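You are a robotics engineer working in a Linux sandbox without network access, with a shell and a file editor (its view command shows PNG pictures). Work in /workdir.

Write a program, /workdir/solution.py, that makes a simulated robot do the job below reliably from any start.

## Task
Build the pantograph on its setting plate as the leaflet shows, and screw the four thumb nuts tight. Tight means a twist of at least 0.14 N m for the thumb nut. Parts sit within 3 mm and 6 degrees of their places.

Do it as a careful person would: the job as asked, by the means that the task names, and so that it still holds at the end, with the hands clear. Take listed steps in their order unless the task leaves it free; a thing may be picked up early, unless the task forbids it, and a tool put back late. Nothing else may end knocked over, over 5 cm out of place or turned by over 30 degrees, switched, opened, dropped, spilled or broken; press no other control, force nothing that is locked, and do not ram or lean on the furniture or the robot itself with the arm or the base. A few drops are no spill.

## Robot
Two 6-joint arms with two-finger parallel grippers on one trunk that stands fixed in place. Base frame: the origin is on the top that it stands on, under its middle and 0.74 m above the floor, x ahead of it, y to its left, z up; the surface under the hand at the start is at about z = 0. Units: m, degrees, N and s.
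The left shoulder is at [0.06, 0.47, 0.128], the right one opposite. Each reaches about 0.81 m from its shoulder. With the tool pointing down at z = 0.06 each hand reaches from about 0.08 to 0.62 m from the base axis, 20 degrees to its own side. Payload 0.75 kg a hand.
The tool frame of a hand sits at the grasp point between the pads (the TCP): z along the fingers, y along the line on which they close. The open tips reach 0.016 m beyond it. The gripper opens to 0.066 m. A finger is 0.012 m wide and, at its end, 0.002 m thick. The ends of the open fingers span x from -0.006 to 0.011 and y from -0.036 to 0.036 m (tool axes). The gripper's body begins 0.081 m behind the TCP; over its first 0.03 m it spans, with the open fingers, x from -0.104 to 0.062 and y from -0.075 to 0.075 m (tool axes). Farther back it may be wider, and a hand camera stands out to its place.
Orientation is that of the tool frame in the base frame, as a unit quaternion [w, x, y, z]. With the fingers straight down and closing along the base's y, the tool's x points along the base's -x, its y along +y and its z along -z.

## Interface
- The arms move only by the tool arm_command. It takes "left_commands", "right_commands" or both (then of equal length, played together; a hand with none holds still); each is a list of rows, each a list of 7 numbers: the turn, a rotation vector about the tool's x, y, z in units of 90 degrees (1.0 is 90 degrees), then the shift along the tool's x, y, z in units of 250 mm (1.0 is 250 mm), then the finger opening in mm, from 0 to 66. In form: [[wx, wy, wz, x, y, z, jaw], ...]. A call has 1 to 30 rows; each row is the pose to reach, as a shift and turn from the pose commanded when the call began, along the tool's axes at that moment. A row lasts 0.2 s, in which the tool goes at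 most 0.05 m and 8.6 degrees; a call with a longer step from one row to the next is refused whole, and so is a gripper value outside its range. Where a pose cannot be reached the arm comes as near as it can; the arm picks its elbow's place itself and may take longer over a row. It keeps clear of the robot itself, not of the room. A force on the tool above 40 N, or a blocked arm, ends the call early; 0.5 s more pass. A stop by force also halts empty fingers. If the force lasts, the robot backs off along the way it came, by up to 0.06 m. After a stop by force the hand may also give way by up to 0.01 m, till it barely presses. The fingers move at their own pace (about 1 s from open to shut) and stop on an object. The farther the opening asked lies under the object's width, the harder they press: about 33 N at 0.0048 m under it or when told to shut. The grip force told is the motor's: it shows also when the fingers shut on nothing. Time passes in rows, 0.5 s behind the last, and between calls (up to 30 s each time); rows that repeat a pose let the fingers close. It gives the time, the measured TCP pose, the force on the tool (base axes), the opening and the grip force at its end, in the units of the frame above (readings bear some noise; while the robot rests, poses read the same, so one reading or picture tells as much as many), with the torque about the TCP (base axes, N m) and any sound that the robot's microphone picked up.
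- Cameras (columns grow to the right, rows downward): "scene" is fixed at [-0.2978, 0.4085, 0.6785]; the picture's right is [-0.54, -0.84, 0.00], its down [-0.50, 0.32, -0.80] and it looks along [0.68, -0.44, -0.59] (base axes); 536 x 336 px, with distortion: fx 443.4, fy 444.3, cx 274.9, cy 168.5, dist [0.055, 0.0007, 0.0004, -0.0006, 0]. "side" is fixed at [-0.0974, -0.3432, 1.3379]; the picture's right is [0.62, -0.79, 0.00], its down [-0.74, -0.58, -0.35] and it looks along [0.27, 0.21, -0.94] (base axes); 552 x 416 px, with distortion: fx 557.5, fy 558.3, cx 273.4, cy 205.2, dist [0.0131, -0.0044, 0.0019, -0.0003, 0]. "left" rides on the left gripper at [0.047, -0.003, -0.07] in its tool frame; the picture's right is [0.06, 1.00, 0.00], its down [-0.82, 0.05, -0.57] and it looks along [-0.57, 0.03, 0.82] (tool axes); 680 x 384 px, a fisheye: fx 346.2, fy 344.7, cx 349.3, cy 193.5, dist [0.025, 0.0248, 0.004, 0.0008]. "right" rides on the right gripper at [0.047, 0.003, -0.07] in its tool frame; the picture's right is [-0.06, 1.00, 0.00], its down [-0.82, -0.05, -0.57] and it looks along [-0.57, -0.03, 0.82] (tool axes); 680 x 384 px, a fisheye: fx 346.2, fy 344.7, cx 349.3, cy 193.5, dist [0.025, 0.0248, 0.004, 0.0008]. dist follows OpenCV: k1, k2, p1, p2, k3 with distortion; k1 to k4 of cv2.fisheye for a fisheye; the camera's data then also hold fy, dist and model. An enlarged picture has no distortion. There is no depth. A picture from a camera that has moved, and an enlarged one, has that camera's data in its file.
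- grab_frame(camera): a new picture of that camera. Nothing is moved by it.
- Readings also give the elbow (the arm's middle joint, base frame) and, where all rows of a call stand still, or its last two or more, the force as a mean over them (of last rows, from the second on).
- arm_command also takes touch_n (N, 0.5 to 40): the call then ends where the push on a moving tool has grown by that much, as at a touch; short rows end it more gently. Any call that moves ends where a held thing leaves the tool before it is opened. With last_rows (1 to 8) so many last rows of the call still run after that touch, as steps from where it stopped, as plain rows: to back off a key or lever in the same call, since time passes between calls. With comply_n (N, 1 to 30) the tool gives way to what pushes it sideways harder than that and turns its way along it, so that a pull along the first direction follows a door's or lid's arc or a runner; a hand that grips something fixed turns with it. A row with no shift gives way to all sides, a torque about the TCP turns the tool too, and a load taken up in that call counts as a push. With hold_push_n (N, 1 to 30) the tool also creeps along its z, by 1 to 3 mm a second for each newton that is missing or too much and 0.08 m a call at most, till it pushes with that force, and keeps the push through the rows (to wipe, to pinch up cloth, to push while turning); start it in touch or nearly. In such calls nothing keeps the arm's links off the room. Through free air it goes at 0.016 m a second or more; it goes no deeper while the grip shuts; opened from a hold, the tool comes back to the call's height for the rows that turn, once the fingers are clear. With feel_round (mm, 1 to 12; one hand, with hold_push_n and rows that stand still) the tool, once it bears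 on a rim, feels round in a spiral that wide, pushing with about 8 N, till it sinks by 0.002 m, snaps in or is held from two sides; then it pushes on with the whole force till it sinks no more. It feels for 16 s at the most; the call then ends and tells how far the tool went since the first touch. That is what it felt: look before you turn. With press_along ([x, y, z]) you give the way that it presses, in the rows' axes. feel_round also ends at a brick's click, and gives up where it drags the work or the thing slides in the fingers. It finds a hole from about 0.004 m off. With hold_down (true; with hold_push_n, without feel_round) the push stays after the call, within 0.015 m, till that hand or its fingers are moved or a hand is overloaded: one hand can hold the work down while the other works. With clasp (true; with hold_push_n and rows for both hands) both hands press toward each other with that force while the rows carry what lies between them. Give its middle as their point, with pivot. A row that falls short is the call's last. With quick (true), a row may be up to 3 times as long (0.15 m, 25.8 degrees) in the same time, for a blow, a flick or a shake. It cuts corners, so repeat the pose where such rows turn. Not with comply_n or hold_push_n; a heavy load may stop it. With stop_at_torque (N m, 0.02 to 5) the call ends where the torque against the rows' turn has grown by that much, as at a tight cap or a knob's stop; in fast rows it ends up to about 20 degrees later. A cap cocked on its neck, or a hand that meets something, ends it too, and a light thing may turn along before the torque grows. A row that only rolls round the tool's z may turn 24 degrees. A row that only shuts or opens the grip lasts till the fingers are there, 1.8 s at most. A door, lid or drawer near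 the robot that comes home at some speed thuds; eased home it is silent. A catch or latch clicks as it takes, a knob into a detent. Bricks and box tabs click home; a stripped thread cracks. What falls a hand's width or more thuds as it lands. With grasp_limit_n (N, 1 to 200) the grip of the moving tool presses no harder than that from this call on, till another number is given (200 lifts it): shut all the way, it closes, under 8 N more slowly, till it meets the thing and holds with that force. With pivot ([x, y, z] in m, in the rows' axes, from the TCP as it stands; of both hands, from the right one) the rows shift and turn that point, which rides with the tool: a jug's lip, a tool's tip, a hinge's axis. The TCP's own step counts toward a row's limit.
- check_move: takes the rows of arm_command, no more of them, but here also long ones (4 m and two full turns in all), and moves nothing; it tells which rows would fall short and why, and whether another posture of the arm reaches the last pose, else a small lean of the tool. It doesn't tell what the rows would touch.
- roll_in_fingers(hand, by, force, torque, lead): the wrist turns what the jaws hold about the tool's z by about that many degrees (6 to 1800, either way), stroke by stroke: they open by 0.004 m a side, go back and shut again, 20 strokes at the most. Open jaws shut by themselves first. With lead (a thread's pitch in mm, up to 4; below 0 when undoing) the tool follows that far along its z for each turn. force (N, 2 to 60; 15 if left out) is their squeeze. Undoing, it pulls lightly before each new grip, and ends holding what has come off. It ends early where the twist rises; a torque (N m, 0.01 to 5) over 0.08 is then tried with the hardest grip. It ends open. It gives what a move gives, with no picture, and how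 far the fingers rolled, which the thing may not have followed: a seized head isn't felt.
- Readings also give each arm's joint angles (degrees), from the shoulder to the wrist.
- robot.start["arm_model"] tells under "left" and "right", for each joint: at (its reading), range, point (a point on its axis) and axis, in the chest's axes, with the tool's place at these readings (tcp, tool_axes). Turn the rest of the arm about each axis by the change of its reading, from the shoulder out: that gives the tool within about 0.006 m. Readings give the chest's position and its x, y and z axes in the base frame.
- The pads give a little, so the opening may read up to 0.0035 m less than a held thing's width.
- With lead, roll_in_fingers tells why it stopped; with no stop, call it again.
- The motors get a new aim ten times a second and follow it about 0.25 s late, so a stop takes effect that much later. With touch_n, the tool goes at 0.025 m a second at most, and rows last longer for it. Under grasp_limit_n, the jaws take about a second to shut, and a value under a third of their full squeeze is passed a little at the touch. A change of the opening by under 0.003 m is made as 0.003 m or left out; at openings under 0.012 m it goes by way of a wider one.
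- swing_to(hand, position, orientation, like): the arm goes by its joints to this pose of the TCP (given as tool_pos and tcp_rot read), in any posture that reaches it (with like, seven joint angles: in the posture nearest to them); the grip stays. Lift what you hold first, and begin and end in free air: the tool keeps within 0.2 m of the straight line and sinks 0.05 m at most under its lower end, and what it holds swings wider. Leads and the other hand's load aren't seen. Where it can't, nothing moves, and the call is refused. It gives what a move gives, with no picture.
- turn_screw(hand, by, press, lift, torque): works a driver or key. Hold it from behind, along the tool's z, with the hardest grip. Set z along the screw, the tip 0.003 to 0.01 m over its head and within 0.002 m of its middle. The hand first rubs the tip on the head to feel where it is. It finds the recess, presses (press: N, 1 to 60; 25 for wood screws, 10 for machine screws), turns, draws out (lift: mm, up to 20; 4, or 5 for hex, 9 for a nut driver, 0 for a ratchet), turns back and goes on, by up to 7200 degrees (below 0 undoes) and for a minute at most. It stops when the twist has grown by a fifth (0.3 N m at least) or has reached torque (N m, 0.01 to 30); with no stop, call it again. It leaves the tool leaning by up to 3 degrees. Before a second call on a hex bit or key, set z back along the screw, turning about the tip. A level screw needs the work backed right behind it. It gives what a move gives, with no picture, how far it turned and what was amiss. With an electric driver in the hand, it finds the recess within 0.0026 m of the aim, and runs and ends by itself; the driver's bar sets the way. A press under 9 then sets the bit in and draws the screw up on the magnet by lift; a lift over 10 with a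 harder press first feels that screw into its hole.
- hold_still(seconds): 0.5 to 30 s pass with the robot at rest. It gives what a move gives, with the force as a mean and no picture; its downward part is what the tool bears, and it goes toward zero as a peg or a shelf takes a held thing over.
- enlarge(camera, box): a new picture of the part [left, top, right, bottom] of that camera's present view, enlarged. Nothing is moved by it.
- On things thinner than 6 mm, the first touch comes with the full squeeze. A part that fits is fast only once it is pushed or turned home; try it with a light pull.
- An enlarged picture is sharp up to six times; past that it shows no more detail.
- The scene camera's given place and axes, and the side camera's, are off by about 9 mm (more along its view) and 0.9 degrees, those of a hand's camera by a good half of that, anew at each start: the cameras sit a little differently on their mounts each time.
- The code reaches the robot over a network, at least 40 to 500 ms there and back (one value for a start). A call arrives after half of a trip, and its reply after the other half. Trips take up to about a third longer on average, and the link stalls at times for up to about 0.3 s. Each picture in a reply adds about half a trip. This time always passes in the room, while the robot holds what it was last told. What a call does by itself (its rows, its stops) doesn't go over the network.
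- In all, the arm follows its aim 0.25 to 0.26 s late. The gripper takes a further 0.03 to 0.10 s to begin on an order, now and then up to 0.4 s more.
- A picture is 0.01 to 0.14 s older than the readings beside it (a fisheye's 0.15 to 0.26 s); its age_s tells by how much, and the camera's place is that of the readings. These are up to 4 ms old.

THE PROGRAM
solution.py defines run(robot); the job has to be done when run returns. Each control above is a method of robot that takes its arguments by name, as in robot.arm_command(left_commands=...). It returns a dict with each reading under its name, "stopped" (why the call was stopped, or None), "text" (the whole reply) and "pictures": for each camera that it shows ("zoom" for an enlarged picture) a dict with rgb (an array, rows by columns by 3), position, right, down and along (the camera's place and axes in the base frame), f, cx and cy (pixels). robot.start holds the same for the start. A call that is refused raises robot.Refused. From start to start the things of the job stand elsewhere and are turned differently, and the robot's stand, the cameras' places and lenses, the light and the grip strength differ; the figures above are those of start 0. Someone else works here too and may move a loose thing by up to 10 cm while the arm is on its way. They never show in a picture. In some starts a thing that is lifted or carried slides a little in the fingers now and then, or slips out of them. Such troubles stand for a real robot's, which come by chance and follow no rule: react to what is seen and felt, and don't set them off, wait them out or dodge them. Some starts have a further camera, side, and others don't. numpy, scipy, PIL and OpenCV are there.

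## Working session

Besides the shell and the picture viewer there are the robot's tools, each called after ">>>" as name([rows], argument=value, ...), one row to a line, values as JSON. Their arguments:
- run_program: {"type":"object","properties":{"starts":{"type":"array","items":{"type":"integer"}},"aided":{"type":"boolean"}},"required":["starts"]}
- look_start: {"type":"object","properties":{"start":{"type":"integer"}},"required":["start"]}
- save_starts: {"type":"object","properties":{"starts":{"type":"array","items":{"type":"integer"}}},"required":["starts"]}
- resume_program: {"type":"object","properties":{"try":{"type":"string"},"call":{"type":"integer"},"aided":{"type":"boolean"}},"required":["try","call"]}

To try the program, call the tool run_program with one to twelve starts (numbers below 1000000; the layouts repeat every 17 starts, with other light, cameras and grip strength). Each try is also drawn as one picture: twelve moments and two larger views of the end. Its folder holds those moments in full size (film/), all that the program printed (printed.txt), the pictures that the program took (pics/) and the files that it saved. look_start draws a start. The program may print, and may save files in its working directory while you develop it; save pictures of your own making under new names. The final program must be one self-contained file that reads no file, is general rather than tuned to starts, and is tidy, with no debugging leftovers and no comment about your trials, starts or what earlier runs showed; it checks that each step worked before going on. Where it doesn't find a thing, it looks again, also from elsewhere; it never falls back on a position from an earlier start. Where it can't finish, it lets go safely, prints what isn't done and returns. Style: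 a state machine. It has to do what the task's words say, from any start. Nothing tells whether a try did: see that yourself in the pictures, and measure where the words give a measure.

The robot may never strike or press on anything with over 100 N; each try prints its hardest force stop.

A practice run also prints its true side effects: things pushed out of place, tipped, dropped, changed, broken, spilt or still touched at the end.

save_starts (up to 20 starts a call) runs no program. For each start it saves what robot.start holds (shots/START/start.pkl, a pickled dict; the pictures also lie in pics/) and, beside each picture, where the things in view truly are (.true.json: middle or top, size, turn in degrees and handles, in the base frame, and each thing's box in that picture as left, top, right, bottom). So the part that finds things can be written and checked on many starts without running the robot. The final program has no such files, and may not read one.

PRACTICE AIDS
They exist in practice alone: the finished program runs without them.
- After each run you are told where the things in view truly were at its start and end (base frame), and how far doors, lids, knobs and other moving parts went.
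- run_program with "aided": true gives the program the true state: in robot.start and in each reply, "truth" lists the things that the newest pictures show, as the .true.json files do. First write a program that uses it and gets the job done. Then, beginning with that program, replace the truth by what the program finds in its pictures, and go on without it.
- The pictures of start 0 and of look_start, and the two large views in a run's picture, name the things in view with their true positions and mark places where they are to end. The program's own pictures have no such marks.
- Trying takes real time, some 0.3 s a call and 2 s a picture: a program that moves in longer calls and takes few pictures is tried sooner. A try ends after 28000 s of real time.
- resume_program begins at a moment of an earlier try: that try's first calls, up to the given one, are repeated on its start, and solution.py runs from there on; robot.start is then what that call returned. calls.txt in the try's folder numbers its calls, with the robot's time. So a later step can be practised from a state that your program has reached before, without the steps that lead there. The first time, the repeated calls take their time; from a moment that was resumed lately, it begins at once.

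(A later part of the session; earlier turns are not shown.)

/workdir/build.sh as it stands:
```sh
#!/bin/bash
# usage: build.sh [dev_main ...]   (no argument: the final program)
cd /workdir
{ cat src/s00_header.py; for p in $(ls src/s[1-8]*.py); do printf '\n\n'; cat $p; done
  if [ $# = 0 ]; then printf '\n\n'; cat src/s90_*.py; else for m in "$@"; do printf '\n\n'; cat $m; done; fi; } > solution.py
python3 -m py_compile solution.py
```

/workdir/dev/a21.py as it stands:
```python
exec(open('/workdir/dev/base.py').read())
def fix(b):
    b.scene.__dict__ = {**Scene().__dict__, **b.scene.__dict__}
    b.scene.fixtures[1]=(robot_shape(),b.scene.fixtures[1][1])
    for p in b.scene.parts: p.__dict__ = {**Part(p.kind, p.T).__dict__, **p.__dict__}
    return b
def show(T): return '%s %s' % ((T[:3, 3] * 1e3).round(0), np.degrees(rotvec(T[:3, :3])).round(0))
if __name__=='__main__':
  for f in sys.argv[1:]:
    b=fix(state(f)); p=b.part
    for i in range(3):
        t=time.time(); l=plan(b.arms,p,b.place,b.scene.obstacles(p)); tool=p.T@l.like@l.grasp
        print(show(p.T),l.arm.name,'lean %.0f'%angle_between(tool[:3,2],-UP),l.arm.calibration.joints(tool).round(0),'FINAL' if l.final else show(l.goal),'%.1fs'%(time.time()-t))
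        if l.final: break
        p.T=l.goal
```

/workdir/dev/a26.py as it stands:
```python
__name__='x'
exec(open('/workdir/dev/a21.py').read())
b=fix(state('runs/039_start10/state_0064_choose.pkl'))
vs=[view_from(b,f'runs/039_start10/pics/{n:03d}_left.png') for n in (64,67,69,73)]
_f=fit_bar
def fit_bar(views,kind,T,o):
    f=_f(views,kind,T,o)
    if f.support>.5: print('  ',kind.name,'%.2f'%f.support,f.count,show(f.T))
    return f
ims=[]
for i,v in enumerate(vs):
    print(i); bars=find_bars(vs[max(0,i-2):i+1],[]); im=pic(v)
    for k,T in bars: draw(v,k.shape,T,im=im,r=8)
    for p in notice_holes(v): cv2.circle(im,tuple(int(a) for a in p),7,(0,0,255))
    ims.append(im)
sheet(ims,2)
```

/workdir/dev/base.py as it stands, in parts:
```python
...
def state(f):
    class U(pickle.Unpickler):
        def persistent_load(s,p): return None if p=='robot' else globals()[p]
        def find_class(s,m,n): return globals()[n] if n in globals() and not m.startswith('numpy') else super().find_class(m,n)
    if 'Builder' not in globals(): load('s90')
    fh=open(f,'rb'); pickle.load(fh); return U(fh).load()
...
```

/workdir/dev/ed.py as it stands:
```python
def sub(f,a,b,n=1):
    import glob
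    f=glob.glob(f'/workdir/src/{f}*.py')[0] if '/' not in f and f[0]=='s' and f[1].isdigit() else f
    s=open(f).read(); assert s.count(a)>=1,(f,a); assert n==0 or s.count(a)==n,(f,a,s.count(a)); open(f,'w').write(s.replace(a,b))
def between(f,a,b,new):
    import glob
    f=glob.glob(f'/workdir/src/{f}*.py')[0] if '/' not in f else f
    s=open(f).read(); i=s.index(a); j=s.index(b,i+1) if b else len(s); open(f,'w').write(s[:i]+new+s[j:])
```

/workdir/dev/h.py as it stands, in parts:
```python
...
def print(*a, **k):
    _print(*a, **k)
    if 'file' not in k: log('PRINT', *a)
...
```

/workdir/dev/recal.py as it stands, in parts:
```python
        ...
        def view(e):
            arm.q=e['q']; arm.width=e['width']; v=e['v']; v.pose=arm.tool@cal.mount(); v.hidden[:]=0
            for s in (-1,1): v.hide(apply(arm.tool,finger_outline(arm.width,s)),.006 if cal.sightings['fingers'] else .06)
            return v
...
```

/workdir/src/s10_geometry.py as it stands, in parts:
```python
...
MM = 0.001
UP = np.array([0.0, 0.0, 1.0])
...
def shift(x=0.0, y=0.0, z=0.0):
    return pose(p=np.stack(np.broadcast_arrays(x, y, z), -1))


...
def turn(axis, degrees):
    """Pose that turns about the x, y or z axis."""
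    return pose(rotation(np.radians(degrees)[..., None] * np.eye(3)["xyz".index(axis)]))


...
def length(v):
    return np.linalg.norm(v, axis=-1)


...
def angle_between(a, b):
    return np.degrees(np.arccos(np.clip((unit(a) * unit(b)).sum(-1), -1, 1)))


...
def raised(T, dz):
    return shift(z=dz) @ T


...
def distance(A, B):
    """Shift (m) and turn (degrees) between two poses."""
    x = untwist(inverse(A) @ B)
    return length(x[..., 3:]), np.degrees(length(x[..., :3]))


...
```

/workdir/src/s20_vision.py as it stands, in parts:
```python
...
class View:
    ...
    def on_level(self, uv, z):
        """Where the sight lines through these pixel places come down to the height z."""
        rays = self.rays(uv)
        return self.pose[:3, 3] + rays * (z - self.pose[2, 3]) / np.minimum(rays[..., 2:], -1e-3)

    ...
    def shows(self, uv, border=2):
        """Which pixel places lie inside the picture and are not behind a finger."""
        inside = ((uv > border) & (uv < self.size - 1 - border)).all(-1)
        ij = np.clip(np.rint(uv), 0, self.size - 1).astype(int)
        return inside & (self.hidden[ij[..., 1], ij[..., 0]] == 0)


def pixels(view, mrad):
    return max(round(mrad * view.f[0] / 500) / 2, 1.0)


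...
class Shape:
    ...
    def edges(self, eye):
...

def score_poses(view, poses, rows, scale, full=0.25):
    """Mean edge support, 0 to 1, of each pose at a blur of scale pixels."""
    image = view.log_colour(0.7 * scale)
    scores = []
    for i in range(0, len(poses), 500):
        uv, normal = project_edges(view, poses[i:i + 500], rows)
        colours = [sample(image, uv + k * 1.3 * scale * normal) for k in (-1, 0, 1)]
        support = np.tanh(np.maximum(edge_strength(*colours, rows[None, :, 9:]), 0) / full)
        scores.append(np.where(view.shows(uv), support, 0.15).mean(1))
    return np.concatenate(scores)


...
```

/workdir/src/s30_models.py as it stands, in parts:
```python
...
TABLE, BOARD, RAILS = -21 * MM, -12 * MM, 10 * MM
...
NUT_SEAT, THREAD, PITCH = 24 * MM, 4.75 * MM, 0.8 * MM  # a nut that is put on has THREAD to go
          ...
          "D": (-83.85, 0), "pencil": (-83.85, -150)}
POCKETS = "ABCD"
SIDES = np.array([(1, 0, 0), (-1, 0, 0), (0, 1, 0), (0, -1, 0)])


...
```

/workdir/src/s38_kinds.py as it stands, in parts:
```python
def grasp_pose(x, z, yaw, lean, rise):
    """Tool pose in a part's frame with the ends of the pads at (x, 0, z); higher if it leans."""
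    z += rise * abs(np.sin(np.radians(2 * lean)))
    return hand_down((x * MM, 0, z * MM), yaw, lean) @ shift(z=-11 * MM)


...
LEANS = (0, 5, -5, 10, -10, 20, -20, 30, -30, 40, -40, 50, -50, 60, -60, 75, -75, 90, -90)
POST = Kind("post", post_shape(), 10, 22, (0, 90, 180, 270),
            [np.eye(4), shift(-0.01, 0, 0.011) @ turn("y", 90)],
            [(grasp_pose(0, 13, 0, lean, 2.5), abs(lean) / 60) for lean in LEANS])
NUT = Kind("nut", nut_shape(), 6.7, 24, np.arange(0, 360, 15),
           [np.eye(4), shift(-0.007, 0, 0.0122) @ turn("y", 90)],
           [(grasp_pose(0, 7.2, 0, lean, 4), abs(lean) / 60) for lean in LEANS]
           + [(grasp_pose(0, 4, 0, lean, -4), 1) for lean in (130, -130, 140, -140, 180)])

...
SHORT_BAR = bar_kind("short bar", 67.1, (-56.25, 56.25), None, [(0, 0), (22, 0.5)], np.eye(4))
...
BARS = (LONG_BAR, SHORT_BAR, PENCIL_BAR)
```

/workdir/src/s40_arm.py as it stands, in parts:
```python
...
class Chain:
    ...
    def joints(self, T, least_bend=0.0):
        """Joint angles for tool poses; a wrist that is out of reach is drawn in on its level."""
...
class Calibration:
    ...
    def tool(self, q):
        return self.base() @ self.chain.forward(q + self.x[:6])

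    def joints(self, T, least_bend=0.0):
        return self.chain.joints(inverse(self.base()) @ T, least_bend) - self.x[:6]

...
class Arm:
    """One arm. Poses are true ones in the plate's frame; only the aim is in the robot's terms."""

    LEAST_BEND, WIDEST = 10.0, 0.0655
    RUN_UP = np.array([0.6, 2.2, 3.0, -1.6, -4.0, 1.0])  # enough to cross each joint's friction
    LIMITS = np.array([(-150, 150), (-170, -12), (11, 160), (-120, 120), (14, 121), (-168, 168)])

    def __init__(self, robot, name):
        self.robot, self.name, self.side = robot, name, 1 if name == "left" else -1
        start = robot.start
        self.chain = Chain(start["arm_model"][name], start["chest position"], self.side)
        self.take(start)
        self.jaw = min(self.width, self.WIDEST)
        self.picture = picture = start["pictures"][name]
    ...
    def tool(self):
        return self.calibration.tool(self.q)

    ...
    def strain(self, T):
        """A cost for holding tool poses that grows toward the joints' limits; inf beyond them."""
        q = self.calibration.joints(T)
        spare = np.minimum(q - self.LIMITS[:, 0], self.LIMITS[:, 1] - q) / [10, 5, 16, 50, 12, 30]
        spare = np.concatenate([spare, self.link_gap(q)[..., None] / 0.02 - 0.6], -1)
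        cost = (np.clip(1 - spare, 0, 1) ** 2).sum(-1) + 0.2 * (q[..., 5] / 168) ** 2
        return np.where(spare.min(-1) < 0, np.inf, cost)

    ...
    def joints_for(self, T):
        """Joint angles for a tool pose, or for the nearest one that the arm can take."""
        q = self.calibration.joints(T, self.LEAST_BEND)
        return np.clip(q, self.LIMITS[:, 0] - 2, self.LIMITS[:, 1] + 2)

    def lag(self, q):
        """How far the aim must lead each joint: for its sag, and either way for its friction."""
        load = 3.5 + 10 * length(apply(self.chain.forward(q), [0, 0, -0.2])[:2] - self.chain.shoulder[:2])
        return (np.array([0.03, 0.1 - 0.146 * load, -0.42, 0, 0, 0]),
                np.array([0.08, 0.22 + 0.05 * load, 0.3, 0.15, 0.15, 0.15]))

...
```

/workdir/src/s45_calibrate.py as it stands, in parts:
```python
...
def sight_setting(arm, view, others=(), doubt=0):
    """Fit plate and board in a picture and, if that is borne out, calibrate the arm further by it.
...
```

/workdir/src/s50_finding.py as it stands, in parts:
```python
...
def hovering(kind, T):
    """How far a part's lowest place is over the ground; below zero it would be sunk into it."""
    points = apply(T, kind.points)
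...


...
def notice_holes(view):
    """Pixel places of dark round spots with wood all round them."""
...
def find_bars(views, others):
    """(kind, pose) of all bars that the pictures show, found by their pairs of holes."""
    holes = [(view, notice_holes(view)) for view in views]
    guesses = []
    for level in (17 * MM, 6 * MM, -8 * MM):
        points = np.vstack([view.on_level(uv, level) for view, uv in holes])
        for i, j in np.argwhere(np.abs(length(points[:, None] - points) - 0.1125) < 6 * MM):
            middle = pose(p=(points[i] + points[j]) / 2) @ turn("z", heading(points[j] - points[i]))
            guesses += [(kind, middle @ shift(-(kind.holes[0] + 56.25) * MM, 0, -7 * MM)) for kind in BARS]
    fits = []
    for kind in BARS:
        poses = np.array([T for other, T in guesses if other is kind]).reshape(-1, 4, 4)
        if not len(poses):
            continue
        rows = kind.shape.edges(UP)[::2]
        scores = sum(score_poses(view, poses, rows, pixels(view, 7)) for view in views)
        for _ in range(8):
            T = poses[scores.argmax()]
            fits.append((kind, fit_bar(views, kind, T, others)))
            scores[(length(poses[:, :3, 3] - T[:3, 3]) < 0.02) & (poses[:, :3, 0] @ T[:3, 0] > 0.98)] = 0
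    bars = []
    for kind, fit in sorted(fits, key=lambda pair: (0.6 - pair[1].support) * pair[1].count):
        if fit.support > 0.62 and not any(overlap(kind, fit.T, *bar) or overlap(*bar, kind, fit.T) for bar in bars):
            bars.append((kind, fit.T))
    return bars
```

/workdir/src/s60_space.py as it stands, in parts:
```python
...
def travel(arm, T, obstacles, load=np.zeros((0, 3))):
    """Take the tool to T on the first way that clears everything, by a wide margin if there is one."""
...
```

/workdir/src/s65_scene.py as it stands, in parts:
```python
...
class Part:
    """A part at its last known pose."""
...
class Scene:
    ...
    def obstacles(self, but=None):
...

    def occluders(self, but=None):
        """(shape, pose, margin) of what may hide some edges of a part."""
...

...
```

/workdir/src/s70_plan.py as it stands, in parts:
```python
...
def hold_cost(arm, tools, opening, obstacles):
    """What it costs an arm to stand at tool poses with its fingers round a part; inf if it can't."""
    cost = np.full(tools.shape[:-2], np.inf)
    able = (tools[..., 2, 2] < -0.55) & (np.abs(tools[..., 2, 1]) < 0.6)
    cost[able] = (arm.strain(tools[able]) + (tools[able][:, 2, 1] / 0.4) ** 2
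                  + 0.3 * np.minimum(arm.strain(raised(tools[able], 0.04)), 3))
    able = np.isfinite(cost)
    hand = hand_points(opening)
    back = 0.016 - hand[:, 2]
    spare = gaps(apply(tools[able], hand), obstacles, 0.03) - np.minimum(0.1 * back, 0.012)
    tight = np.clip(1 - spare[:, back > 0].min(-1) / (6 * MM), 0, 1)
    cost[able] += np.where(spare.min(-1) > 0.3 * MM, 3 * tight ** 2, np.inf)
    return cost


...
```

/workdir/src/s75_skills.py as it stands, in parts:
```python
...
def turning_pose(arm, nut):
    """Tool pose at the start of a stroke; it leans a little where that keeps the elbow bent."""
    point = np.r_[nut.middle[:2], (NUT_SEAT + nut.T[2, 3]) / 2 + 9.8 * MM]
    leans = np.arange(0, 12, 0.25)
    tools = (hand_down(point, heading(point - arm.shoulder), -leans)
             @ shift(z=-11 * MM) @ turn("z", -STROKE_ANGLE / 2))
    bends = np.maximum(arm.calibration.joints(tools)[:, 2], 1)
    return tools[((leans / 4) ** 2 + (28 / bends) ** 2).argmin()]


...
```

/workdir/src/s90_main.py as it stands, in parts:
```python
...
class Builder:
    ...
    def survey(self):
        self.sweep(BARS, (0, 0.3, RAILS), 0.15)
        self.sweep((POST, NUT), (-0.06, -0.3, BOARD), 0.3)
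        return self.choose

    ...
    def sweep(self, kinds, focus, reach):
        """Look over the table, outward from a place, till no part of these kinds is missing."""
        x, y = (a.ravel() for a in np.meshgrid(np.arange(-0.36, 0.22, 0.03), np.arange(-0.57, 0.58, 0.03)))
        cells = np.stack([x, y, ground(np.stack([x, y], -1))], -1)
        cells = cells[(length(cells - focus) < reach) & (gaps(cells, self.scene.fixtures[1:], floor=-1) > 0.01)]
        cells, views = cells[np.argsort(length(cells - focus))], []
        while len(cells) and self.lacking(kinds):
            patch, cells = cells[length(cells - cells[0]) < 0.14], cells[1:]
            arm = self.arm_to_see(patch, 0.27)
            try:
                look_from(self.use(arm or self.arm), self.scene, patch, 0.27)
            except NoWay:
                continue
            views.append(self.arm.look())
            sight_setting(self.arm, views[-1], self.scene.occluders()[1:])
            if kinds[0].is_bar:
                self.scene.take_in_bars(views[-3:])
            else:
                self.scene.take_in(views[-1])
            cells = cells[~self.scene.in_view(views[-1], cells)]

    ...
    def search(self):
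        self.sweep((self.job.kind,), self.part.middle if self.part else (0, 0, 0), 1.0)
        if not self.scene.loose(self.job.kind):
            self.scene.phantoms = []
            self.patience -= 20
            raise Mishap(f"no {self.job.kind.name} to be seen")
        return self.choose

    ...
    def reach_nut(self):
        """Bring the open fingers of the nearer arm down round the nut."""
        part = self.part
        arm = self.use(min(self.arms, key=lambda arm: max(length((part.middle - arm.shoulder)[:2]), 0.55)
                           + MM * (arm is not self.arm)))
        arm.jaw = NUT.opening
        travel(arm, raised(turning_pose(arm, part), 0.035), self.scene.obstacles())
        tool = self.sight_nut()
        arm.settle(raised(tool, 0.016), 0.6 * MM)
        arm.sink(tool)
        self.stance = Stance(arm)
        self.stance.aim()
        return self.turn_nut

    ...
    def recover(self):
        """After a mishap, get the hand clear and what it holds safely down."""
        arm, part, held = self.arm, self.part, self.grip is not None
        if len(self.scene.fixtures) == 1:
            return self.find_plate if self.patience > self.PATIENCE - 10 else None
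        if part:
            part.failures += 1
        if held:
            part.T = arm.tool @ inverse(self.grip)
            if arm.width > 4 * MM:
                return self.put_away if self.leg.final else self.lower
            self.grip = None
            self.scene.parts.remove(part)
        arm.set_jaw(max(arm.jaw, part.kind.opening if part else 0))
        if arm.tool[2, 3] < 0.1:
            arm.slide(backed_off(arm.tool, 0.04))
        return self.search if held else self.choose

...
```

View /workdir/tmp/a.png

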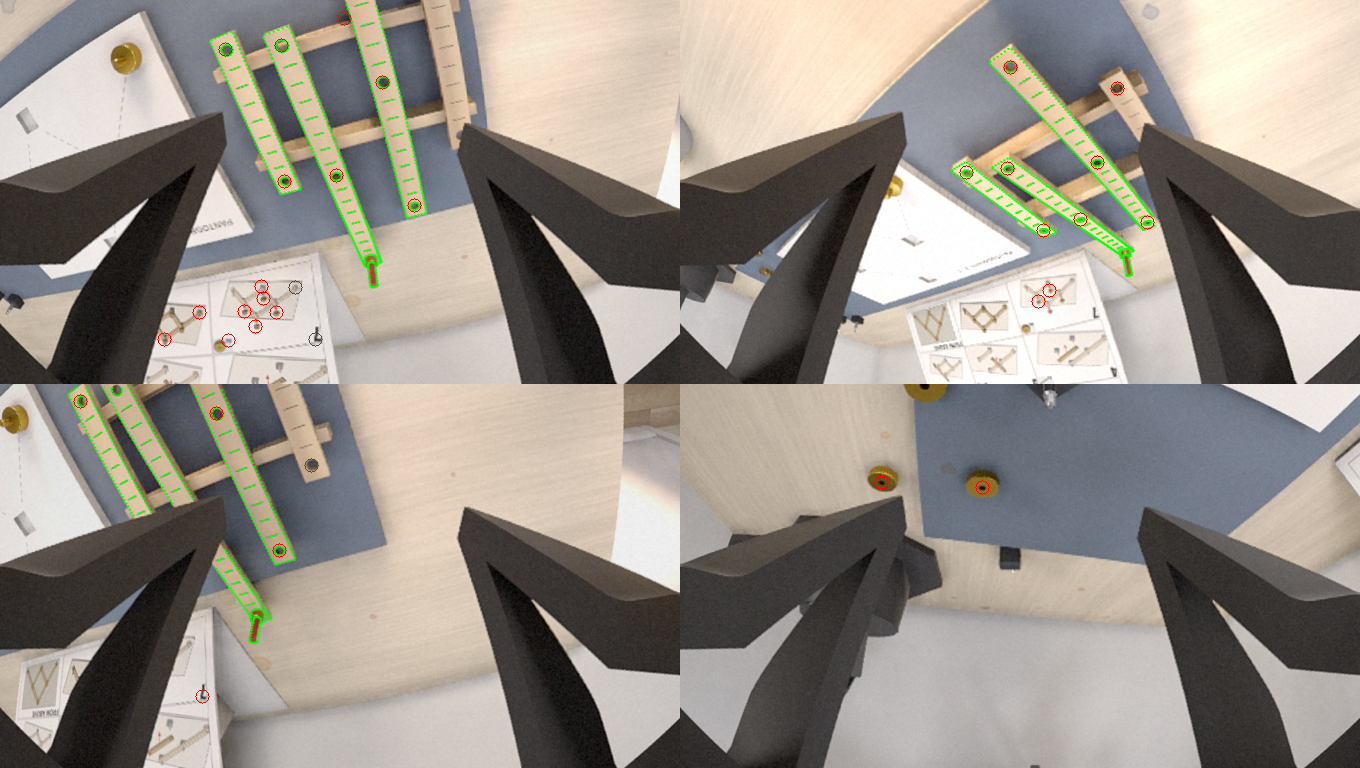

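```bash
cd /workdir && cp -r src old/src_ctx6 && cat > /tmp/e.py <<'E'
exec(open('/workdir/dev/ed.py').read())
# bars
sub('s50',"""            fits.append((kind, fit_bar(views, kind, T, others)))
            scores[(length(poses[:, :3, 3] - T[:3, 3]) < 0.02) & (poses[:, :3, 0] @ T[:3, 0] > 0.98)] = 0
""","""            fit = fit_bar(views, kind, T, others)
            if fit.support > 0.62 and fit.count > 70 and hovering(kind, fit.T) > -6 * MM:
                fits.append((kind, fit))
            far, turned = distance(poses[:, None], T @ kind.likes)
            scores[((far < 0.02) & (turned < 12)).any(-1)] = 0
""")
sub('s50',"if fit.support > 0.62 and not any(overlap","if not any(overlap")
# elbow
sub('s40',"(14, 121), (-168, 168)])","(14, 121), (-170, 170)])")
sub('s40',"/ [10, 5, 16, 50, 12, 30]","/ [10, 5, 23, 50, 12, 30]")
sub('s40',"cost = (np.clip(1 - spare, 0, 1) ** 2).sum(-1) + 0.2 * (q[..., 5] / 168) ** 2","cost = np.clip(1 - spare, 0, 1) ** 2 @ [1, 1, 4, 1, 1, 1, 1] + 0.2 * (q[..., 5] / 170) ** 2")
sub('s70',"+ 0.3 * np.minimum(arm.strain(raised(tools[able], 0.04)), 3))","+ 0.5 * np.minimum(arm.strain(raised(tools[able], 0.04)), 4))")
sub('s38',"[(grasp_pose(0, 13, 0, lean, 2.5), abs(lean) / 60) for lean in LEANS])","""[(grasp_pose(0, 13, 0, lean, 2.5), abs(lean) / 60) for lean in LEANS]
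            + [(grasp_pose(0, 8, 0, lean, 0), 1.5) for lean in (105, -105, 120, -120, 140, -140)])""")
sub('s38',"for lean in (130, -130, 140, -140, 180)]","for lean in (110, -110, 130, -130, 140, -140, 180)]")
sub('s40',"""    def lag(self, q):""","""    def lifted(self, T, height):
        \"\"\"The tool pose T raised by the shoulder alone, so that the elbow stays as it is bent.\"\"\"
        dip = np.degrees(height / length(T[:3, 3] - self.shoulder))
        return self.calibration.tool(self.joints_for(T) - [0, dip, 0, 0, 0, 0])

    def lag(self, q):""")
sub('s90',"travel(arm, raised(turning_pose(arm, part), 0.035), self.scene.obstacles())","travel(arm, arm.lifted(turning_pose(arm, part), 0.03), self.scene.obstacles())")
sub('s75',"return tools[((leans / 4) ** 2 + (28 / bends) ** 2).argmin()]","return tools[((leans / 4) ** 2 + (28 / bends) ** 3).argmin()]")
sub('s90',"""            sight_setting(self.arm, views[-1], self.scene.occluders()[1:])
""","""            if not self.job:
                sight_setting(self.arm, views[-1], self.scene.occluders()[1:])
""")
sub('s90',"""        self.sweep(BARS, (0, 0.3, RAILS), 0.15)
        self.sweep((POST, NUT), (-0.06, -0.3, BOARD), 0.3)
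""","""        self.sweep(BARS, RACK, 0.15)
        self.sweep((POST, NUT), TRAY, 0.3)
""")
sub('s90',"self.sweep((self.job.kind,), self.part.middle if self.part else (0, 0, 0), 1.0)","""home = RACK if self.job.kind.is_bar else TRAY
        self.sweep((self.job.kind,), self.part.middle if self.part else home, 1.0)""")
sub('s30','''POCKETS = "ABCD"
''','''POCKETS = "ABCD"
RACK, TRAY = (0, 0.3, RAILS), (-0.06, -0.3, BOARD)  # the board's ends, where looking for parts begins
''')
E
python3 /tmp/e.py && python3 dev/a26.py | grep -E "^[0-9]|37[0-9]\." ; python3 dev/a21.py runs/039_start13/state_0204_recover.pkl runs/039_start13/state_0155_recover.pkl
cat > dev/a27.py <<'E'
__name__='x'
exec(open('/workdir/dev/a21.py').read())
for f in ['039_start10','039_start4','039_start5','039_start13','035_start1','033_start2','034_start3','024_start7','022_start0']:
    fs=sorted(glob.glob(f'runs/{f}/state*.pkl'))
    try: b=state(fs[-1])
    except Exception as e: print(f,e); continue
    nut=Part(NUT,shift(.08385,0,NUT_SEAT))
    print(f,end=' ')
    for a in b.arms:
        t=turning_pose(a,nut); print(a.name,'d %.0f lean %.1f j2 %.0f'%(length((nut.middle-a.shoulder)[:2])*1e3,angle_between(t[:3,2],-UP),a.calibration.joints(t)[2]),a.calibration.x[3:6].round(1),end=' | ')
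    print()
E
python3 dev/a27.py
```

```text
0
1
2
3
[ 167. -342.  -10.] [-80.  49. -49.] right lean 15 [ 11. -59.  96.   6.  38. -13.] [-275. -129.  -10.] [-47.  81.  47.] 1.7s
[-275. -129.  -10.] [-47.  81.  47.] left lean 50 [-76. -41.  78. -73.  37.  99.] FINAL 0.0s
[ 167. -342.  -10.] [-113.  -26. -113.] right lean 15 [ 11. -59.  96.   5.  38. -13.] [-220. -140.  -10.] [-127.    0.  127.] 1.8s
[-220. -140.  -10.] [-127.    0.  127.] right lean 50 [110. -57. 110. -48.  70. 146.] FINAL 0.0s
039_start10 left d 588 lean 3.5 j2 26 [3.4 4.  3.4] | right d 596 lean 5.2 j2 24 [3.3 0.6 2.9] | 
039_start4 left d 581 lean 2.5 j2 28 [ 2.3 -1.5 -5.4] | right d 620 lean 10.8 j2 21 [ 0.  -0.6  0.6] | 
039_start5 left d 558 lean 0.5 j2 38 [ 0.8 -0.6  0.2] | right d 615 lean 9.7 j2 22 [-1.5  0.3 -0.3] | 
039_start13 left d 626 lean 11.7 j2 20 [ 2.4 -1.   1.6] | right d 575 lean 1.7 j2 30 [-0.5  1.  -2.4] | 
035_start1 list index out of range
033_start2 list index out of range
034_start3 list index out of range
024_start7 left d 561 lean 0.5 j2 37 [-1.1 -1.1  0.4] | right d 627 lean 11.8 j2 16 [-0.3 -0.2  2.2] | 
022_start0 list index out of range
```

```bash
cd /workdir && sed -i 's/if f.support>.5: print/if kind is SHORT_BAR: print/' dev/a26.py && python3 dev/a26.py | sed -n '/^2/,/^3/p'; cat >> dev/a26.py <<'E'
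for v in vs[1:3]: print(v.on_level(notice_holes(v),.017)*1e3, v.q)
E
python3 dev/a26.py | tail -22
```

```text
2
   short bar 0.79 368 [ 56. 330.  10.] [ 0.  1. -0.]
   short bar 0.95 340 [  0. 235.  10.] [  0.  -1. 180.]
   short bar 0.92 325 [  9. 275.  14.] [ -10.   -1. -179.]
   short bar 0.80 228 [-56. 331.  11.] [ 0.  1. -1.]
   short bar 0.32 377 [-27. 282.   6.] [ 2. -4. 61.]
   short bar 0.79 368 [ 56. 330.  10.] [  1.  -0. 180.]
   short bar 0.30 325 [  5. 252.   8.] [ -1.   0. 161.]
   short bar 0.78 331 [ 23. 275.  13.] [ -10.   -1. -179.]
3
   short bar 0.96 213 [  1. 236.  12.] [  -0.    0. -180.]
   short bar 0.85 207 [ 23. 269.   5.] [ 12.   3. 179.]
   short bar 0.71 165 [-56. 331.  11.] [ 0.  0. -0.]
   short bar 0.35 251 [-28. 282.   9.] [ 1. -1. 60.]
   short bar 0.46 199 [ 37. 261.  -9.] [  -8.   -1. -178.]
   short bar 0.34 196 [ 43. 226. -22.] [ -2.   0. 162.]
   short bar 0.33 252 [-18. 266. -16.] [-1.  1. 70.]
[[   1.25  331.25   17.  ]
 [ -55.    378.75   17.  ]
 [-111.25  330.     17.  ]
 [ -37.5   266.25   17.  ]
 [ -55.    235.     17.  ]
 [ 113.75  331.25   17.  ]
 [  57.5   235.     17.  ]
 [  63.75  277.5    17.  ]
 [ 193.75  150.     17.  ]
 [ 220.    110.     17.  ]] [ -16.21 -124.96  125.83  -10.83   71.29   25.9 ]
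[[  0.   330.    17.  ]
 [ 56.25 377.5   17.  ]
 [112.5  330.    17.  ]
 [-56.25 233.75  17.  ]
 [268.75 152.5   17.  ]] [ -8.48 -80.02  86.1   -3.34  79.91  12.46]
```

```bash
cd /workdir && cat >> dev/a26.py <<'E'
rows=SHORT_BAR.shape.edges(UP)[::2]
for T in (shift(0.0006,.378,.010),shift(0,.235,.01),shift(-.027,.282,.006)@turn('z',61)):
    print([score_poses(v,T[None],rows,pixels(v,7))[0].round(2) for v in vs[:3]]); fit_bar(vs[:3],SHORT_BAR,T,[])
E
python3 dev/a26.py | tail -6
```

```text
[np.float64(0.59), np.float64(0.49), np.float64(0.55)]
   short bar 0.96 185 [ -0. 378.  10.] [-0.  1. -1.]
[np.float64(0.96), np.float64(0.85), np.float64(0.72)]
   short bar 0.95 340 [  0. 235.  10.] [ 0.  0. -0.]
[np.float64(0.55), np.float64(0.64), np.float64(0.57)]
   short bar 0.33 376 [-27. 282.   6.] [ 2. -4. 61.]
```

```bash
cd /workdir && cat > /tmp/e.py <<'E'
exec(open('/workdir/dev/ed.py').read())
sub('s20',"def score_poses(view, poses, rows, scale, full=0.25):","def score_poses(view, poses, rows, scale, full=0.25, unseen=0.15):")
sub('s20',"np.where(view.shows(uv), support, 0.15)","np.where(view.shows(uv), support, unseen)")
sub('s50',"score_poses(view, poses, rows, pixels(view, 7))","score_poses(view, poses, rows, pixels(view, 7), unseen=0.6)")
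sub('s50',"((far < 0.02) & (turned < 12))","((far < 0.025) & (turned < 12))")
sub('s90',"""        if part:
            part.failures += 1
""","""        if part:
            part.failures += 1
            self.patience -= part.failures // 2
""")
E
python3 /tmp/e.py && python3 dev/a26.py | sed -n '/^2/,/^3/p'; ./build.sh src/s90_main.py dev/h.py
```

```text
2
   short bar 0.95 340 [  0. 235.  10.] [  0.  -1. 180.]
   short bar 0.79 368 [ 56. 330.  10.] [ 0.  1. -0.]
   short bar 0.80 228 [-56. 331.  11.] [ 0.  1. -1.]
   short bar 0.95 185 [ -0. 378.  10.] [  1.   0. 179.]
   short bar 0.92 325 [  9. 275.  14.] [ -10.   -1. -179.]
   short bar 0.41 232 [240. -10.   4.] [ -1.   1. 113.]
   short bar 0.30 325 [  5. 252.   8.] [ -1.   0. 161.]
   short bar 0.43 323 [ 45. 248. -26.] [  -8.   -1. -179.]
3
```

>>> resume_program(try="039_start10", call=545)

```text
start 10: the program ran to its end; ended at 1566 s after 645 calls; force stops 0; side effects: none; picture: runs/042_start10/film.png
truly, at the start (base frame, m): long bar middle [0.373, 0.336, 0.035], turned -5.0 degrees; short bar middle [0.365, 0.241, 0.035], turned -5.0 degrees; pencil bar middle [0.434, 0.275, 0.041], turned -5.0 degrees; short bar middle [0.378, 0.384, 0.035], turned -5.0 degrees; joint post middle [0.249, -0.425, 0.011], turned 10.0 degrees; joint post middle [0.252, -0.188, 0.028], turned -133.0 degrees; joint post middle [0.428, -0.402, 0.028], turned 95.0 degrees; joint post middle [0.453, -0.356, 0.028], turned -25.0 degrees; thumb nut middle [0.133, -0.3, 0.006], turned 21.0 degrees; thumb nut middle [0.217, -0.289, 0.015], turned 75.0 degrees; thumb nut middle [0.171, -0.142, 0.01], turned -63.0 degrees; thumb nut middle [0.183, -0.2, 0.015], turned 153.0 degrees; setting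 plate middle [0.343, 0.007, 0.026], turned -95.0 degrees; pantograph board middle [0.343, 0.007, 0.016], turned -95.0 degrees; pantograph leaflet middle [0.61, -0.005, 0.133], turned -94.0 degrees
truly, at the end (base frame, m): long bar middle [0.35, 0.082, 0.035], turned -47.0 degrees; short bar middle [0.298, -0.026, 0.034], turned -48.0 degrees; pencil bar middle [0.336, -0.067, 0.05], turned -144.0 degrees; short bar middle [0.305, 0.049, 0.041], turned -143.0 degrees; joint post middle [0.336, -0.067, 0.034], turned 85.0 degrees; joint post middle [0.426, 0.0, 0.034], turned -96.0 degrees; joint post middle [0.35, 0.082, 0.034], turned 175.0 degrees; joint post middle [0.261, 0.016, 0.034], turned -7.0 degrees; thumb nut middle [0.261, 0.016, 0.051], turned -26.0 degrees; thumb nut middle [0.426, 0.0, 0.051], turned 41.0 degrees; thumb nut middle [0.17, -0.142, 0.008], turned -59.0 degrees; thumb nut middle [0.336, -0.067, 0.056], turned 135.0 degrees; setting plate middle [0.344, 0.008, 0.026], turned -95.0 degrees; pantograph board middle [0.343, 0.008, 0.016], turned -95.0 degrees; pantograph leaflet middle [0.61, -0.005, 0.133], turned -94.0 degrees
turn_back: the nut is not seen on its stud
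Not done: nut D, nut A
```

```bash
cd /workdir && ./sm 042 900; ./lg 042 200 | grep -n "reach_nut nut D" | head -3; ./lg 042 190 | awk '/reach_nut nut D/{f=1} f' | grep -v -E "\] (turn_nut|turn_back|leave_nut)" | head -60
```

```text
== 042_start10
#545 nut B: R..63....46 <#606 turn_back: the nut is not seen on its stud> V.87 R..(321:-0.02)...(43:0.31) V.90
#717 nut D: I.95 r10 P Ss V.70 R................................. R......(32:0.02)..(23:0.04).. R...(10:0.20) <#1190 Not done: nut D, nut A> END 1565s
82:[ 1115 #754] reach_nut nut D right w 65.3
225:[ 1430 #1047] reach_nut nut D right w 35.7
273:[ 1532 #1152] reach_nut nut D right w 35.9
[ 1115 #754] reach_nut nut D right w 65.3
[ 1120 #757] refit nut sup 0.87 n 93 moved [ 0.6 -1.1 0.17] [-0.14 -0.05 0. ]
[ 1123 #759] settle 0.2,-0.2,2.7 j2 51 rot [ 0.37 0.02 -0.1 ] F [0.2, 0.9, 3.8]
[ 1127 #764] sink 0.5,0.5,14.6 0.6,0.6,11.4 0.5,0.6,7.8 0.5,0.8,4.1 0.6,0.7,0.4 j2 52 rot [ 0.25 -0.06 -0.11] F [0.2, 0.4, 2.9]
[ 1135 #768] roll [0.7 1.2 6.1] -> [0. 1.5 3.4] by 307 w 21.9 21.6 g 21.9 Mz -0.02 -0.01 
[ 1137 #770] stroke (7.6) 6.5 | (6.5) 6.1 (3.4) 3.4 [0.4 0.4] lean 0.3 j2 52 screwed 0.68
[ 1145 #775] refit nut sup 0.84 n 93 moved [0.35 0.68 0.41] [-0.3 0.11 -0. ]
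[ 1149 #779] stroke (3.4) 13.4 12.9 2.4 2.1 | (0.3) -0.3 -0.3 [-0.2 -0.3] lean 0.8 j2 52 screwed 0.68
[ 1152 #783] refit nut sup 0.79 n 93 moved [-0.03 -0.23 0.4 ] [-0.2 -0.01 0. ]
[ 1159 #786] roll [0.7 1.3 4.4] -> [-0. 1.4 2.8] by 307 w 21.9 21.9 g 21.8 Mz 0.03 0.01 
[ 1161 #788] stroke (-0.4) 2.6 6.1 6.0 | (4.8) 4.4 (2.8) 2.8 [0.7 0.7] lean 0.4 j2 51 screwed 1.37
[ 1169 #793] refit nut sup 0.81 n 93 moved [-0.04 0.31 0.37] [-0.29 0.16 0. ]
[ 1173 #797] stroke (2.8) 8.1 10.1 1.7 1.6 | (1.2) 0.2 -0.0 [-0.1 -0.3] lean 0.7 j2 52 screwed 1.37
[ 1176 #801] refit nut sup 0.86 n 93 moved [ 0.21 -0.15 -0.1 ] [ 0.09 -0.22 0. ]
[ 1180 #805] stroke (-1.3) 3.9 3.9 2.5 | (1.7) 1.5 1.7 [-0.4 0.1] lean 0.6 j2 52 screwed 1.37
[ 1183 #809] refit nut sup 0.80 n 93 moved [ 0.07 -0.28 0.17] [-0.13 -0.04 0. ]
[ 1188 #813] stroke (1.6) 6.4 6.4 4.9 | (1.6) 1.3 1.4 [-0.3 1. ] lean 0.7 j2 52 screwed 1.37
[ 1190 #817] refit nut sup 0.80 n 93 moved [0.06 0.11 0.41] [-0.37 0.12 0. ]
[ 1195 #821] stroke (1.4) 5.0 5.5 3.7 | (2.1) 1.8 1.8 [-0.6 -0.3] lean 0.5 j2 52 screwed 1.37
[ 1198 #826] refit nut sup 0.81 n 93 moved [-0.04 0.72 0.49] [-0.26 0.14 0. ]
[ 1203 #830] stroke (1.7) 7.3 8.9 -0.2 -0.8 | (-1.5) -1.9 -2.0 [-0.4 -0.6] lean 1.0 j2 52 screwed 1.37
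[ 1206 #834] refit nut sup 0.85 n 93 moved [0.44 0.33 0.08] [ 0.02 -0. -0. ]
[ 1210 #838] stroke (-3.2) 2.9 2.9 1.6 | (0.3) -0.0 -0.1 [-0.5 -0.2] lean 0.5 j2 52 screwed 1.37
[ 1213 #842] refit nut sup 0.77 n 93 moved [ 0.03 -0.41 0.3 ] [-0.25 0.05 0. ]
[ 1221 #845] roll [-0.2 -0. 3.4] -> [-0.7 0.3 1.4] by 307 w 21.9 21.6 g 22.5 Mz -0.01 0.02 
[ 1223 #847] stroke (-0.2) 4.6 4.9 4.1 | (3.6) 3.4 (1.4) 1.2 [-0.6 0.4] lean 0.7 j2 51 screwed 2.05
[ 1230 #852] refit nut sup 0.82 n 93 moved [-0.17 -0.11 0.34] [-0.45 0.23 -0. ]
[ 1235 #856] stroke (0.7) 5.2 8.2 0.5 -0.3 | (-0.7) -1.7 -1.6 [-0.6 -1.2] lean 0.8 j2 52 screwed 2.05
[ 1237 #860] refit nut sup 0.88 n 93 moved [-0.27 0.05 -0.02] [-0.2 -0.11 -0. ]
[ 1242 #864] stroke (-1.5) 1.9 2.0 0.7 | (0.7) 0.5 0.5 [-0.6 -0.6] lean 0.6 j2 52 screwed 2.05
[ 1245 #868] refit nut sup 0.83 n 93 moved [-0.24 -0.35 0.32] [-0.4 0.24 -0. ]
[ 1252 #871] roll [0.2 0.6 4.6] -> [0.4 0.7 2.8] by 307 w 21.9 21.6 g 21.9 Mz -0.08 0.05 
[ 1254 #873] stroke (0.5) 5.7 5.7 5.2 | (4.8) 4.6 (2.8) 2.8 [-0.4 0.2] lean 0.4 j2 52 screwed 2.73
[ 1262 #878] refit nut sup 0.84 n 93 moved [0.42 0.54 0.36] [-0.48 0.12 -0. ]
[ 1266 #882] stroke (2.8) 7.2 10.5 1.5 -0.4 | (-0.3) -1.3 -1.3 [-0.4 -1. ] lean 0.8 j2 52 screwed 2.73
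[ 1269 #886] refit nut sup 0.80 n 93 moved [-0.28 -0.35 0.15] [-0.14 0.05 0. ]
[ 1274 #890] stroke (-1.4) 4.1 4.2 1.7 | (1.7) 1.5 1.5 [-1.1 -1.2] lean 0.5 j2 52 screwed 2.73
[ 1276 #894] refit nut sup 0.81 n 93 moved [-0.11 0.19 0.37] [-0.34 0.31 0. ]
[ 1281 #898] stroke (1.5) 4.4 4.4 3.4 | (3.2) 2.9 3.0 [-0.7 -0.5] lean 0.4 j2 52 screwed 2.73
[ 1284 #903] refit nut sup 0.81 n 93 moved [ 0.28 -0.05 0.42] [-0.43 0.31 0. ]
[ 1289 #907] stroke (3.0) 6.9 6.9 -2.4 -2.4 | (-2.5) -3.1 -3.4 [-0.8 -0.7] lean 1.1 j2 52 screwed 2.73
[ 1292 #911] refit nut sup 0.79 n 93 moved [0.21 0.49 0.31] [-0.25 0.19 -0. ]
[ 1296 #915] stroke (-4.5) 0.8 0.8 0.8 | (0.3) 0.1 -0.0 [-0.7 -0.6] lean 0.8 j2 52 screwed 2.73
[ 1299 #919] refit nut sup 0.82 n 93 moved [-0.22 -0.46 0.37] [-0.38 0.28 -0. ]
[ 1303 #923] stroke (-1.4) 4.0 4.0 3.5 | (1.7) 1.3 1.3 [-0.4 0.1] lean 0.6 j2 52 screwed 2.73
[ 1306 #927] refit nut sup 0.78 n 93 moved [-0.07 -0.08 0.35] [-0.3 0.17 -0. ]
[ 1314 #930] roll [0.2 1.1 5.4] -> [0. 0.8 2.8] by 307 w 21.6 21.6 g 22.0 Mz -0.04 0.04 
[ 1316 #932] stroke (1.3) 6.4 6.4 6.3 | (5.6) 5.4 (2.8) 2.8 [-0.3 0.6] lean 0.4 j2 52 screwed 3.42
[ 1323 #937] refit nut sup 0.84 n 93 moved [0.05 0.31 0.38] [-0.23 -0.01 0. ]
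[ 1327 #941] stroke (2.8) 10.1 9.9 2.5 2.4 | (1.0) 0.0 0.1 [ 0. -1.1] lean 0.6 j2 52 screwed 3.42
[ 1330 #945] refit nut sup 0.85 n 93 moved [ 0.01 -0.63 0.3 ] [-0.23 -0.06 -0. ]
[ 1335 #949] stroke (-0.6) 4.0 4.1 3.6 | (2.6) 2.3 2.5 [-0.7 -0.2] lean 0.4 j2 52 screwed 3.42
[ 1338 #954] refit nut sup 0.82 n 93 moved [-0.05 -0.06 0.45] [-0.45 0.19 0. ]
[ 1343 #958] stroke (2.3) 6.8 6.9 -0.9 -3.7 | (-3.7) -4.1 -4.1 [-0.8 -1. ] lean 1.1 j2 52 screwed 3.42
[ 1345 #962] refit nut sup 0.86 n 93 moved [0.25 0.42 0.22] [-0.22 -0.07 -0. ]
[ 1350 #966] stroke (-4.1) 0.7 0.9 0.5 | (-0.0) -0.7 -0.9 [-1. -0.4] lean 0.7 j2 52 screwed 3.42
[ 1352 #970] refit nut sup 0.84 n 93 moved [-0.24 -0.01 0.1 ] [-0.14 -0.09 -0. ]
[ 1357 #974] stroke (-2.2) 3.4 3.4 1.4 | (1.0) 1.0 0.9 [-0.5 -0.4] lean 0.6 j2 52 screwed 3.42
[ 1360 #978] refit nut sup 0.85 n 93 moved [0.31 0.01 0.12] [-0.15 -0.14 -0. ]
[ 1364 #982] stroke (0.9) 4.7 4.7 4.2 | (2.9) 2.7 2.7 [-0.5 0.4] lean 0.3 j2 52 screwed 3.42
```

```bash
cd /workdir && ./lg 042 190 | head -72 | grep -v -E "\] (turn_nut|turn_back|leave_nut)" | cut -c8- ; H=300 ./mont runs/042_start10/o0606* runs/042_start10/o05[67]*turn_back*
```

```text
545] restored /workdir/runs/039_start10/state_0545_reach_nut.pkl key (0, 0.2)
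545] reach_nut nut B right w 65.1
550] refit nut sup 0.74 n 93 moved [ 0.45 -0.51 0.12] [0.29 0.18 0. ]
556] settle -0.5,-0.6,2.1 -0.8,-0.4,-1.2 0.4,0.8,-2.5 j2 23 rot [-0.04 0.02 0.34] F [-2.2, 2.3, 0.9]
559] sink 1.0,0.5,9.6 0.9,0.5,5.1 0.9,0.6,-0.4 j2 25 rot [0.15 0.32 0.21] F [5.8, -8.2, 3.1]
563] roll [ 0.8 -0.8 5.4] -> [ 0.1 -0.6 3.2] by 307 w 21.9 21.9 g 22.5 Mz -0.01 0.04 
565] stroke (6.8) 6.3 | (6.3) 5.4 (3.2) 6.9 [0.6 0.8] lean 3.0 j2 25 screwed 0.68
571] refit nut sup 0.63 n 93 moved [-0.61 0.88 0.16] [ 0.65 0.16 -0. ]
575] stroke (0.1) 14.4 25.1 13.5 6.5 14.7 | (13.6) 13.2 13.5 [ 0.9 -1.9] lean 3.9 j2 24 screwed 0.68
582] refit nut sup 0.77 n 93 moved [ 0.27 -0.58 0.22] [ 0.34 0.15 -0. ]
585] roll [ 1.3 -1.7 7.5] -> [ 2. -1.4 4.2] by 308 w 21.9 21.9 g 22.6 Mz -0.04 0.0 
587] stroke (14.8) 19.1 19.1 11.0 8.8 4.6 4.8 | (8.0) 7.5 (4.2) 4.4 [-0.1 0.1] lean 3.5 j2 25 screwed 1.37
593] refit nut sup 0.76 n 93 moved [-0.03 -0.2 0.26] [ 0.46 0.19 -0. ]
596] roll [ 1.4 -1.7 5.1] -> [ 1.5 -0.6 2.8] by 308 w 21.9 21.9 g 22.1 Mz 0.03 0.08 
598] stroke (4.1) 13.9 21.4 11.9 4.5 4.3 | (6.0) 5.1 (2.8) 3.1 [ 1.1 -0.8] lean 3.0 j2 24 screwed 2.05
606] refit nut sup 0.46 n 93 moved [0.16 0.75 0.14] [ 0.62 0.36 -0. ]
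606] PRINT turn_back: the nut is not seen on its stud
606] recover nut B left w 35.9
608] choose nut B left w 35.9
608] verify nut B left w 35.9
611] plate at seat [-0.33 0.3 0.21] [-0.04 0.01 -0.09]
613] plate at seat [-0.43 -1.57 0.53] [ 0.03 0.12 -0.06]
613] refit nut sup 0.87 n 186 moved [-0.62 0.04 -0.08] [ 0.62 1.09 -0. ]
613] reach_nut nut B left w 65.8
617] refit nut sup 0.66 n 93 moved [0.87 1.05 0.11] [ 0.26 0.24 -0. ]
621] settle -1.0,0.1,-0.2 -0.1,-0.5,0.6 j2 23 rot [-0.13 -0.34 -0.12] F [3.1, -3.5, 4.0]
624] sink -0.1,-1.0,10.9 -0.5,-0.1,3.9 -0.7,0.2,-2.1 j2 25 rot [ 0.5 0.21 -0.04] F [8.0, -11.1, 2.2]
628] roll [-0. -0.4 3.3] -> [0.6 0.4 0.7] by 268 MET w 21.6 21.9 g 21.9 Mz -0.01 -0.08 
630] stroke (3.0) 14.6 20.6 10.7 10.3 8.7 3.2 8.7 (4.1) 3.9 | (3.8) 3.3 (0.7) 1.5 [-0.2 -0.3] lean 3.0 j2 26 screwed 2.64
636] refit nut sup 0.75 n 93 moved [-0.14 0.66 0.31] [ 0.49 0.22 -0. ]
666] draw [ 0.5 -1.2 5.4] -> [-0. -1.1 3.1] w 21.9 229:0.04/4.2 241:0.01/4.1 253:0.02/3.6 265:0.05/3.6 276:-0.01/3.6 287:0.04/3.3 299:0.08/3.0 309:0.03/3.0 321:-0.02/3.1
668] stroke (-2.4) 14.6 18.5 12.1 6.3 6.5 | (6.5) 5.4 (3.1) 5.3 [ 0. -0.6] lean 3.3 j2 26 screwed 3.36
676] refit nut sup 0.70 n 93 moved [ 0.46 -0.13 0.18] [0.53 0.24 0. ]
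#679] roll [-0.3 -1.3 7.3] -> [ 0.1 -1.1 4.6] by 307 w 21.6 21.9 g 21.5 Mz 0.0 0.05 
#681] stroke (0.7) 15.7 21.0 10.0 7.2 6.9 3.6 7.8 | (7.8) 7.3 (4.6) 6.5 [-0.6 -0.6] lean 3.2 j2 26 screwed 4.04
#689] refit nut sup 0.77 n 93 moved [ 0.1 -0.68 0.24] [0.39 0.12 0. ]
#692] roll [-0.2 -0.6 5.8] -> [0.7 0.2 3.1] by 280 w 21.9 21.9 g 22.3 Mz 0.0 0.01 
#694] stroke (0.6) 17.9 19.4 12.2 8.8 7.3 5.5 5.6 | (5.9) 5.8 (3.1) 4.3 [-0.9 0.2] lean 3.3 j2 26 screwed 4.66
#700] refit nut sup 0.65 n 93 moved [-0.61 0.96 0.18] [0.39 0.03 0. ]
#709] draw [-0.1 -1.2 3.6] -> [-0.3 -1.6 3.5] w 21.9 12:0.01/3.7 23:0.08/3.4 32:0.20/3.6 35:0.21/3.6 38:0.24/3.6 41:0.27/3.6 43:0.31/3.5
#711] stroke (0.6) 14.4 20.4 10.2 4.9 7.9 | (3.8) 3.6 (3.5) 4.0 [ 0.3 -0.1] lean 3.2 j2 26 screwed 4.75
#712] verify nut B left w 35.9
#714] plate at seat [ 0.17 -0.71 0.33] [-0.07 0.08 -0.15]
#717] plate at seat [ 0.3 -0.01 0.2 ] [-0.04 -0.03 0.01]
#717] refit nut sup 0.90 n 176 moved [-0.95 0.03 0.7 ] [0.18 1.24 0. ]
#717] choose nut B left w 66.0
#717] inspect nut D left w 66.0
#725] locate nut sup 0.95 n 176 at [-181.31 -325.73 -13.83] tilt 0.8 gap 0.4
#725] plan nut D right part [-181.31 -325.73 -21. ] [ -0. 0. -20.91] lean 10 FINAL
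#725] pick nut D right w 65.1
#728] refit nut sup 0.78 n 93 moved [0.13 0.21 0.03] [ 0.03 -0.01 -0. ]
#732] settle 0.7,1.6,1.6 0.2,0.4,0.2 j2 132 rot [ 0.14 0.06 -0.1 ] F [0.3, 1.3, 3.6]
#736] sink 0.4,0.3,8.1 0.3,0.0,4.2 0.5,0.3,1.1 0.3,0.1,-0.4 j2 133 rot [ 0.29 0.09 -0.09] F [0.2, 0.8, 4.6]
#738] carry nut D right w 23.5
```

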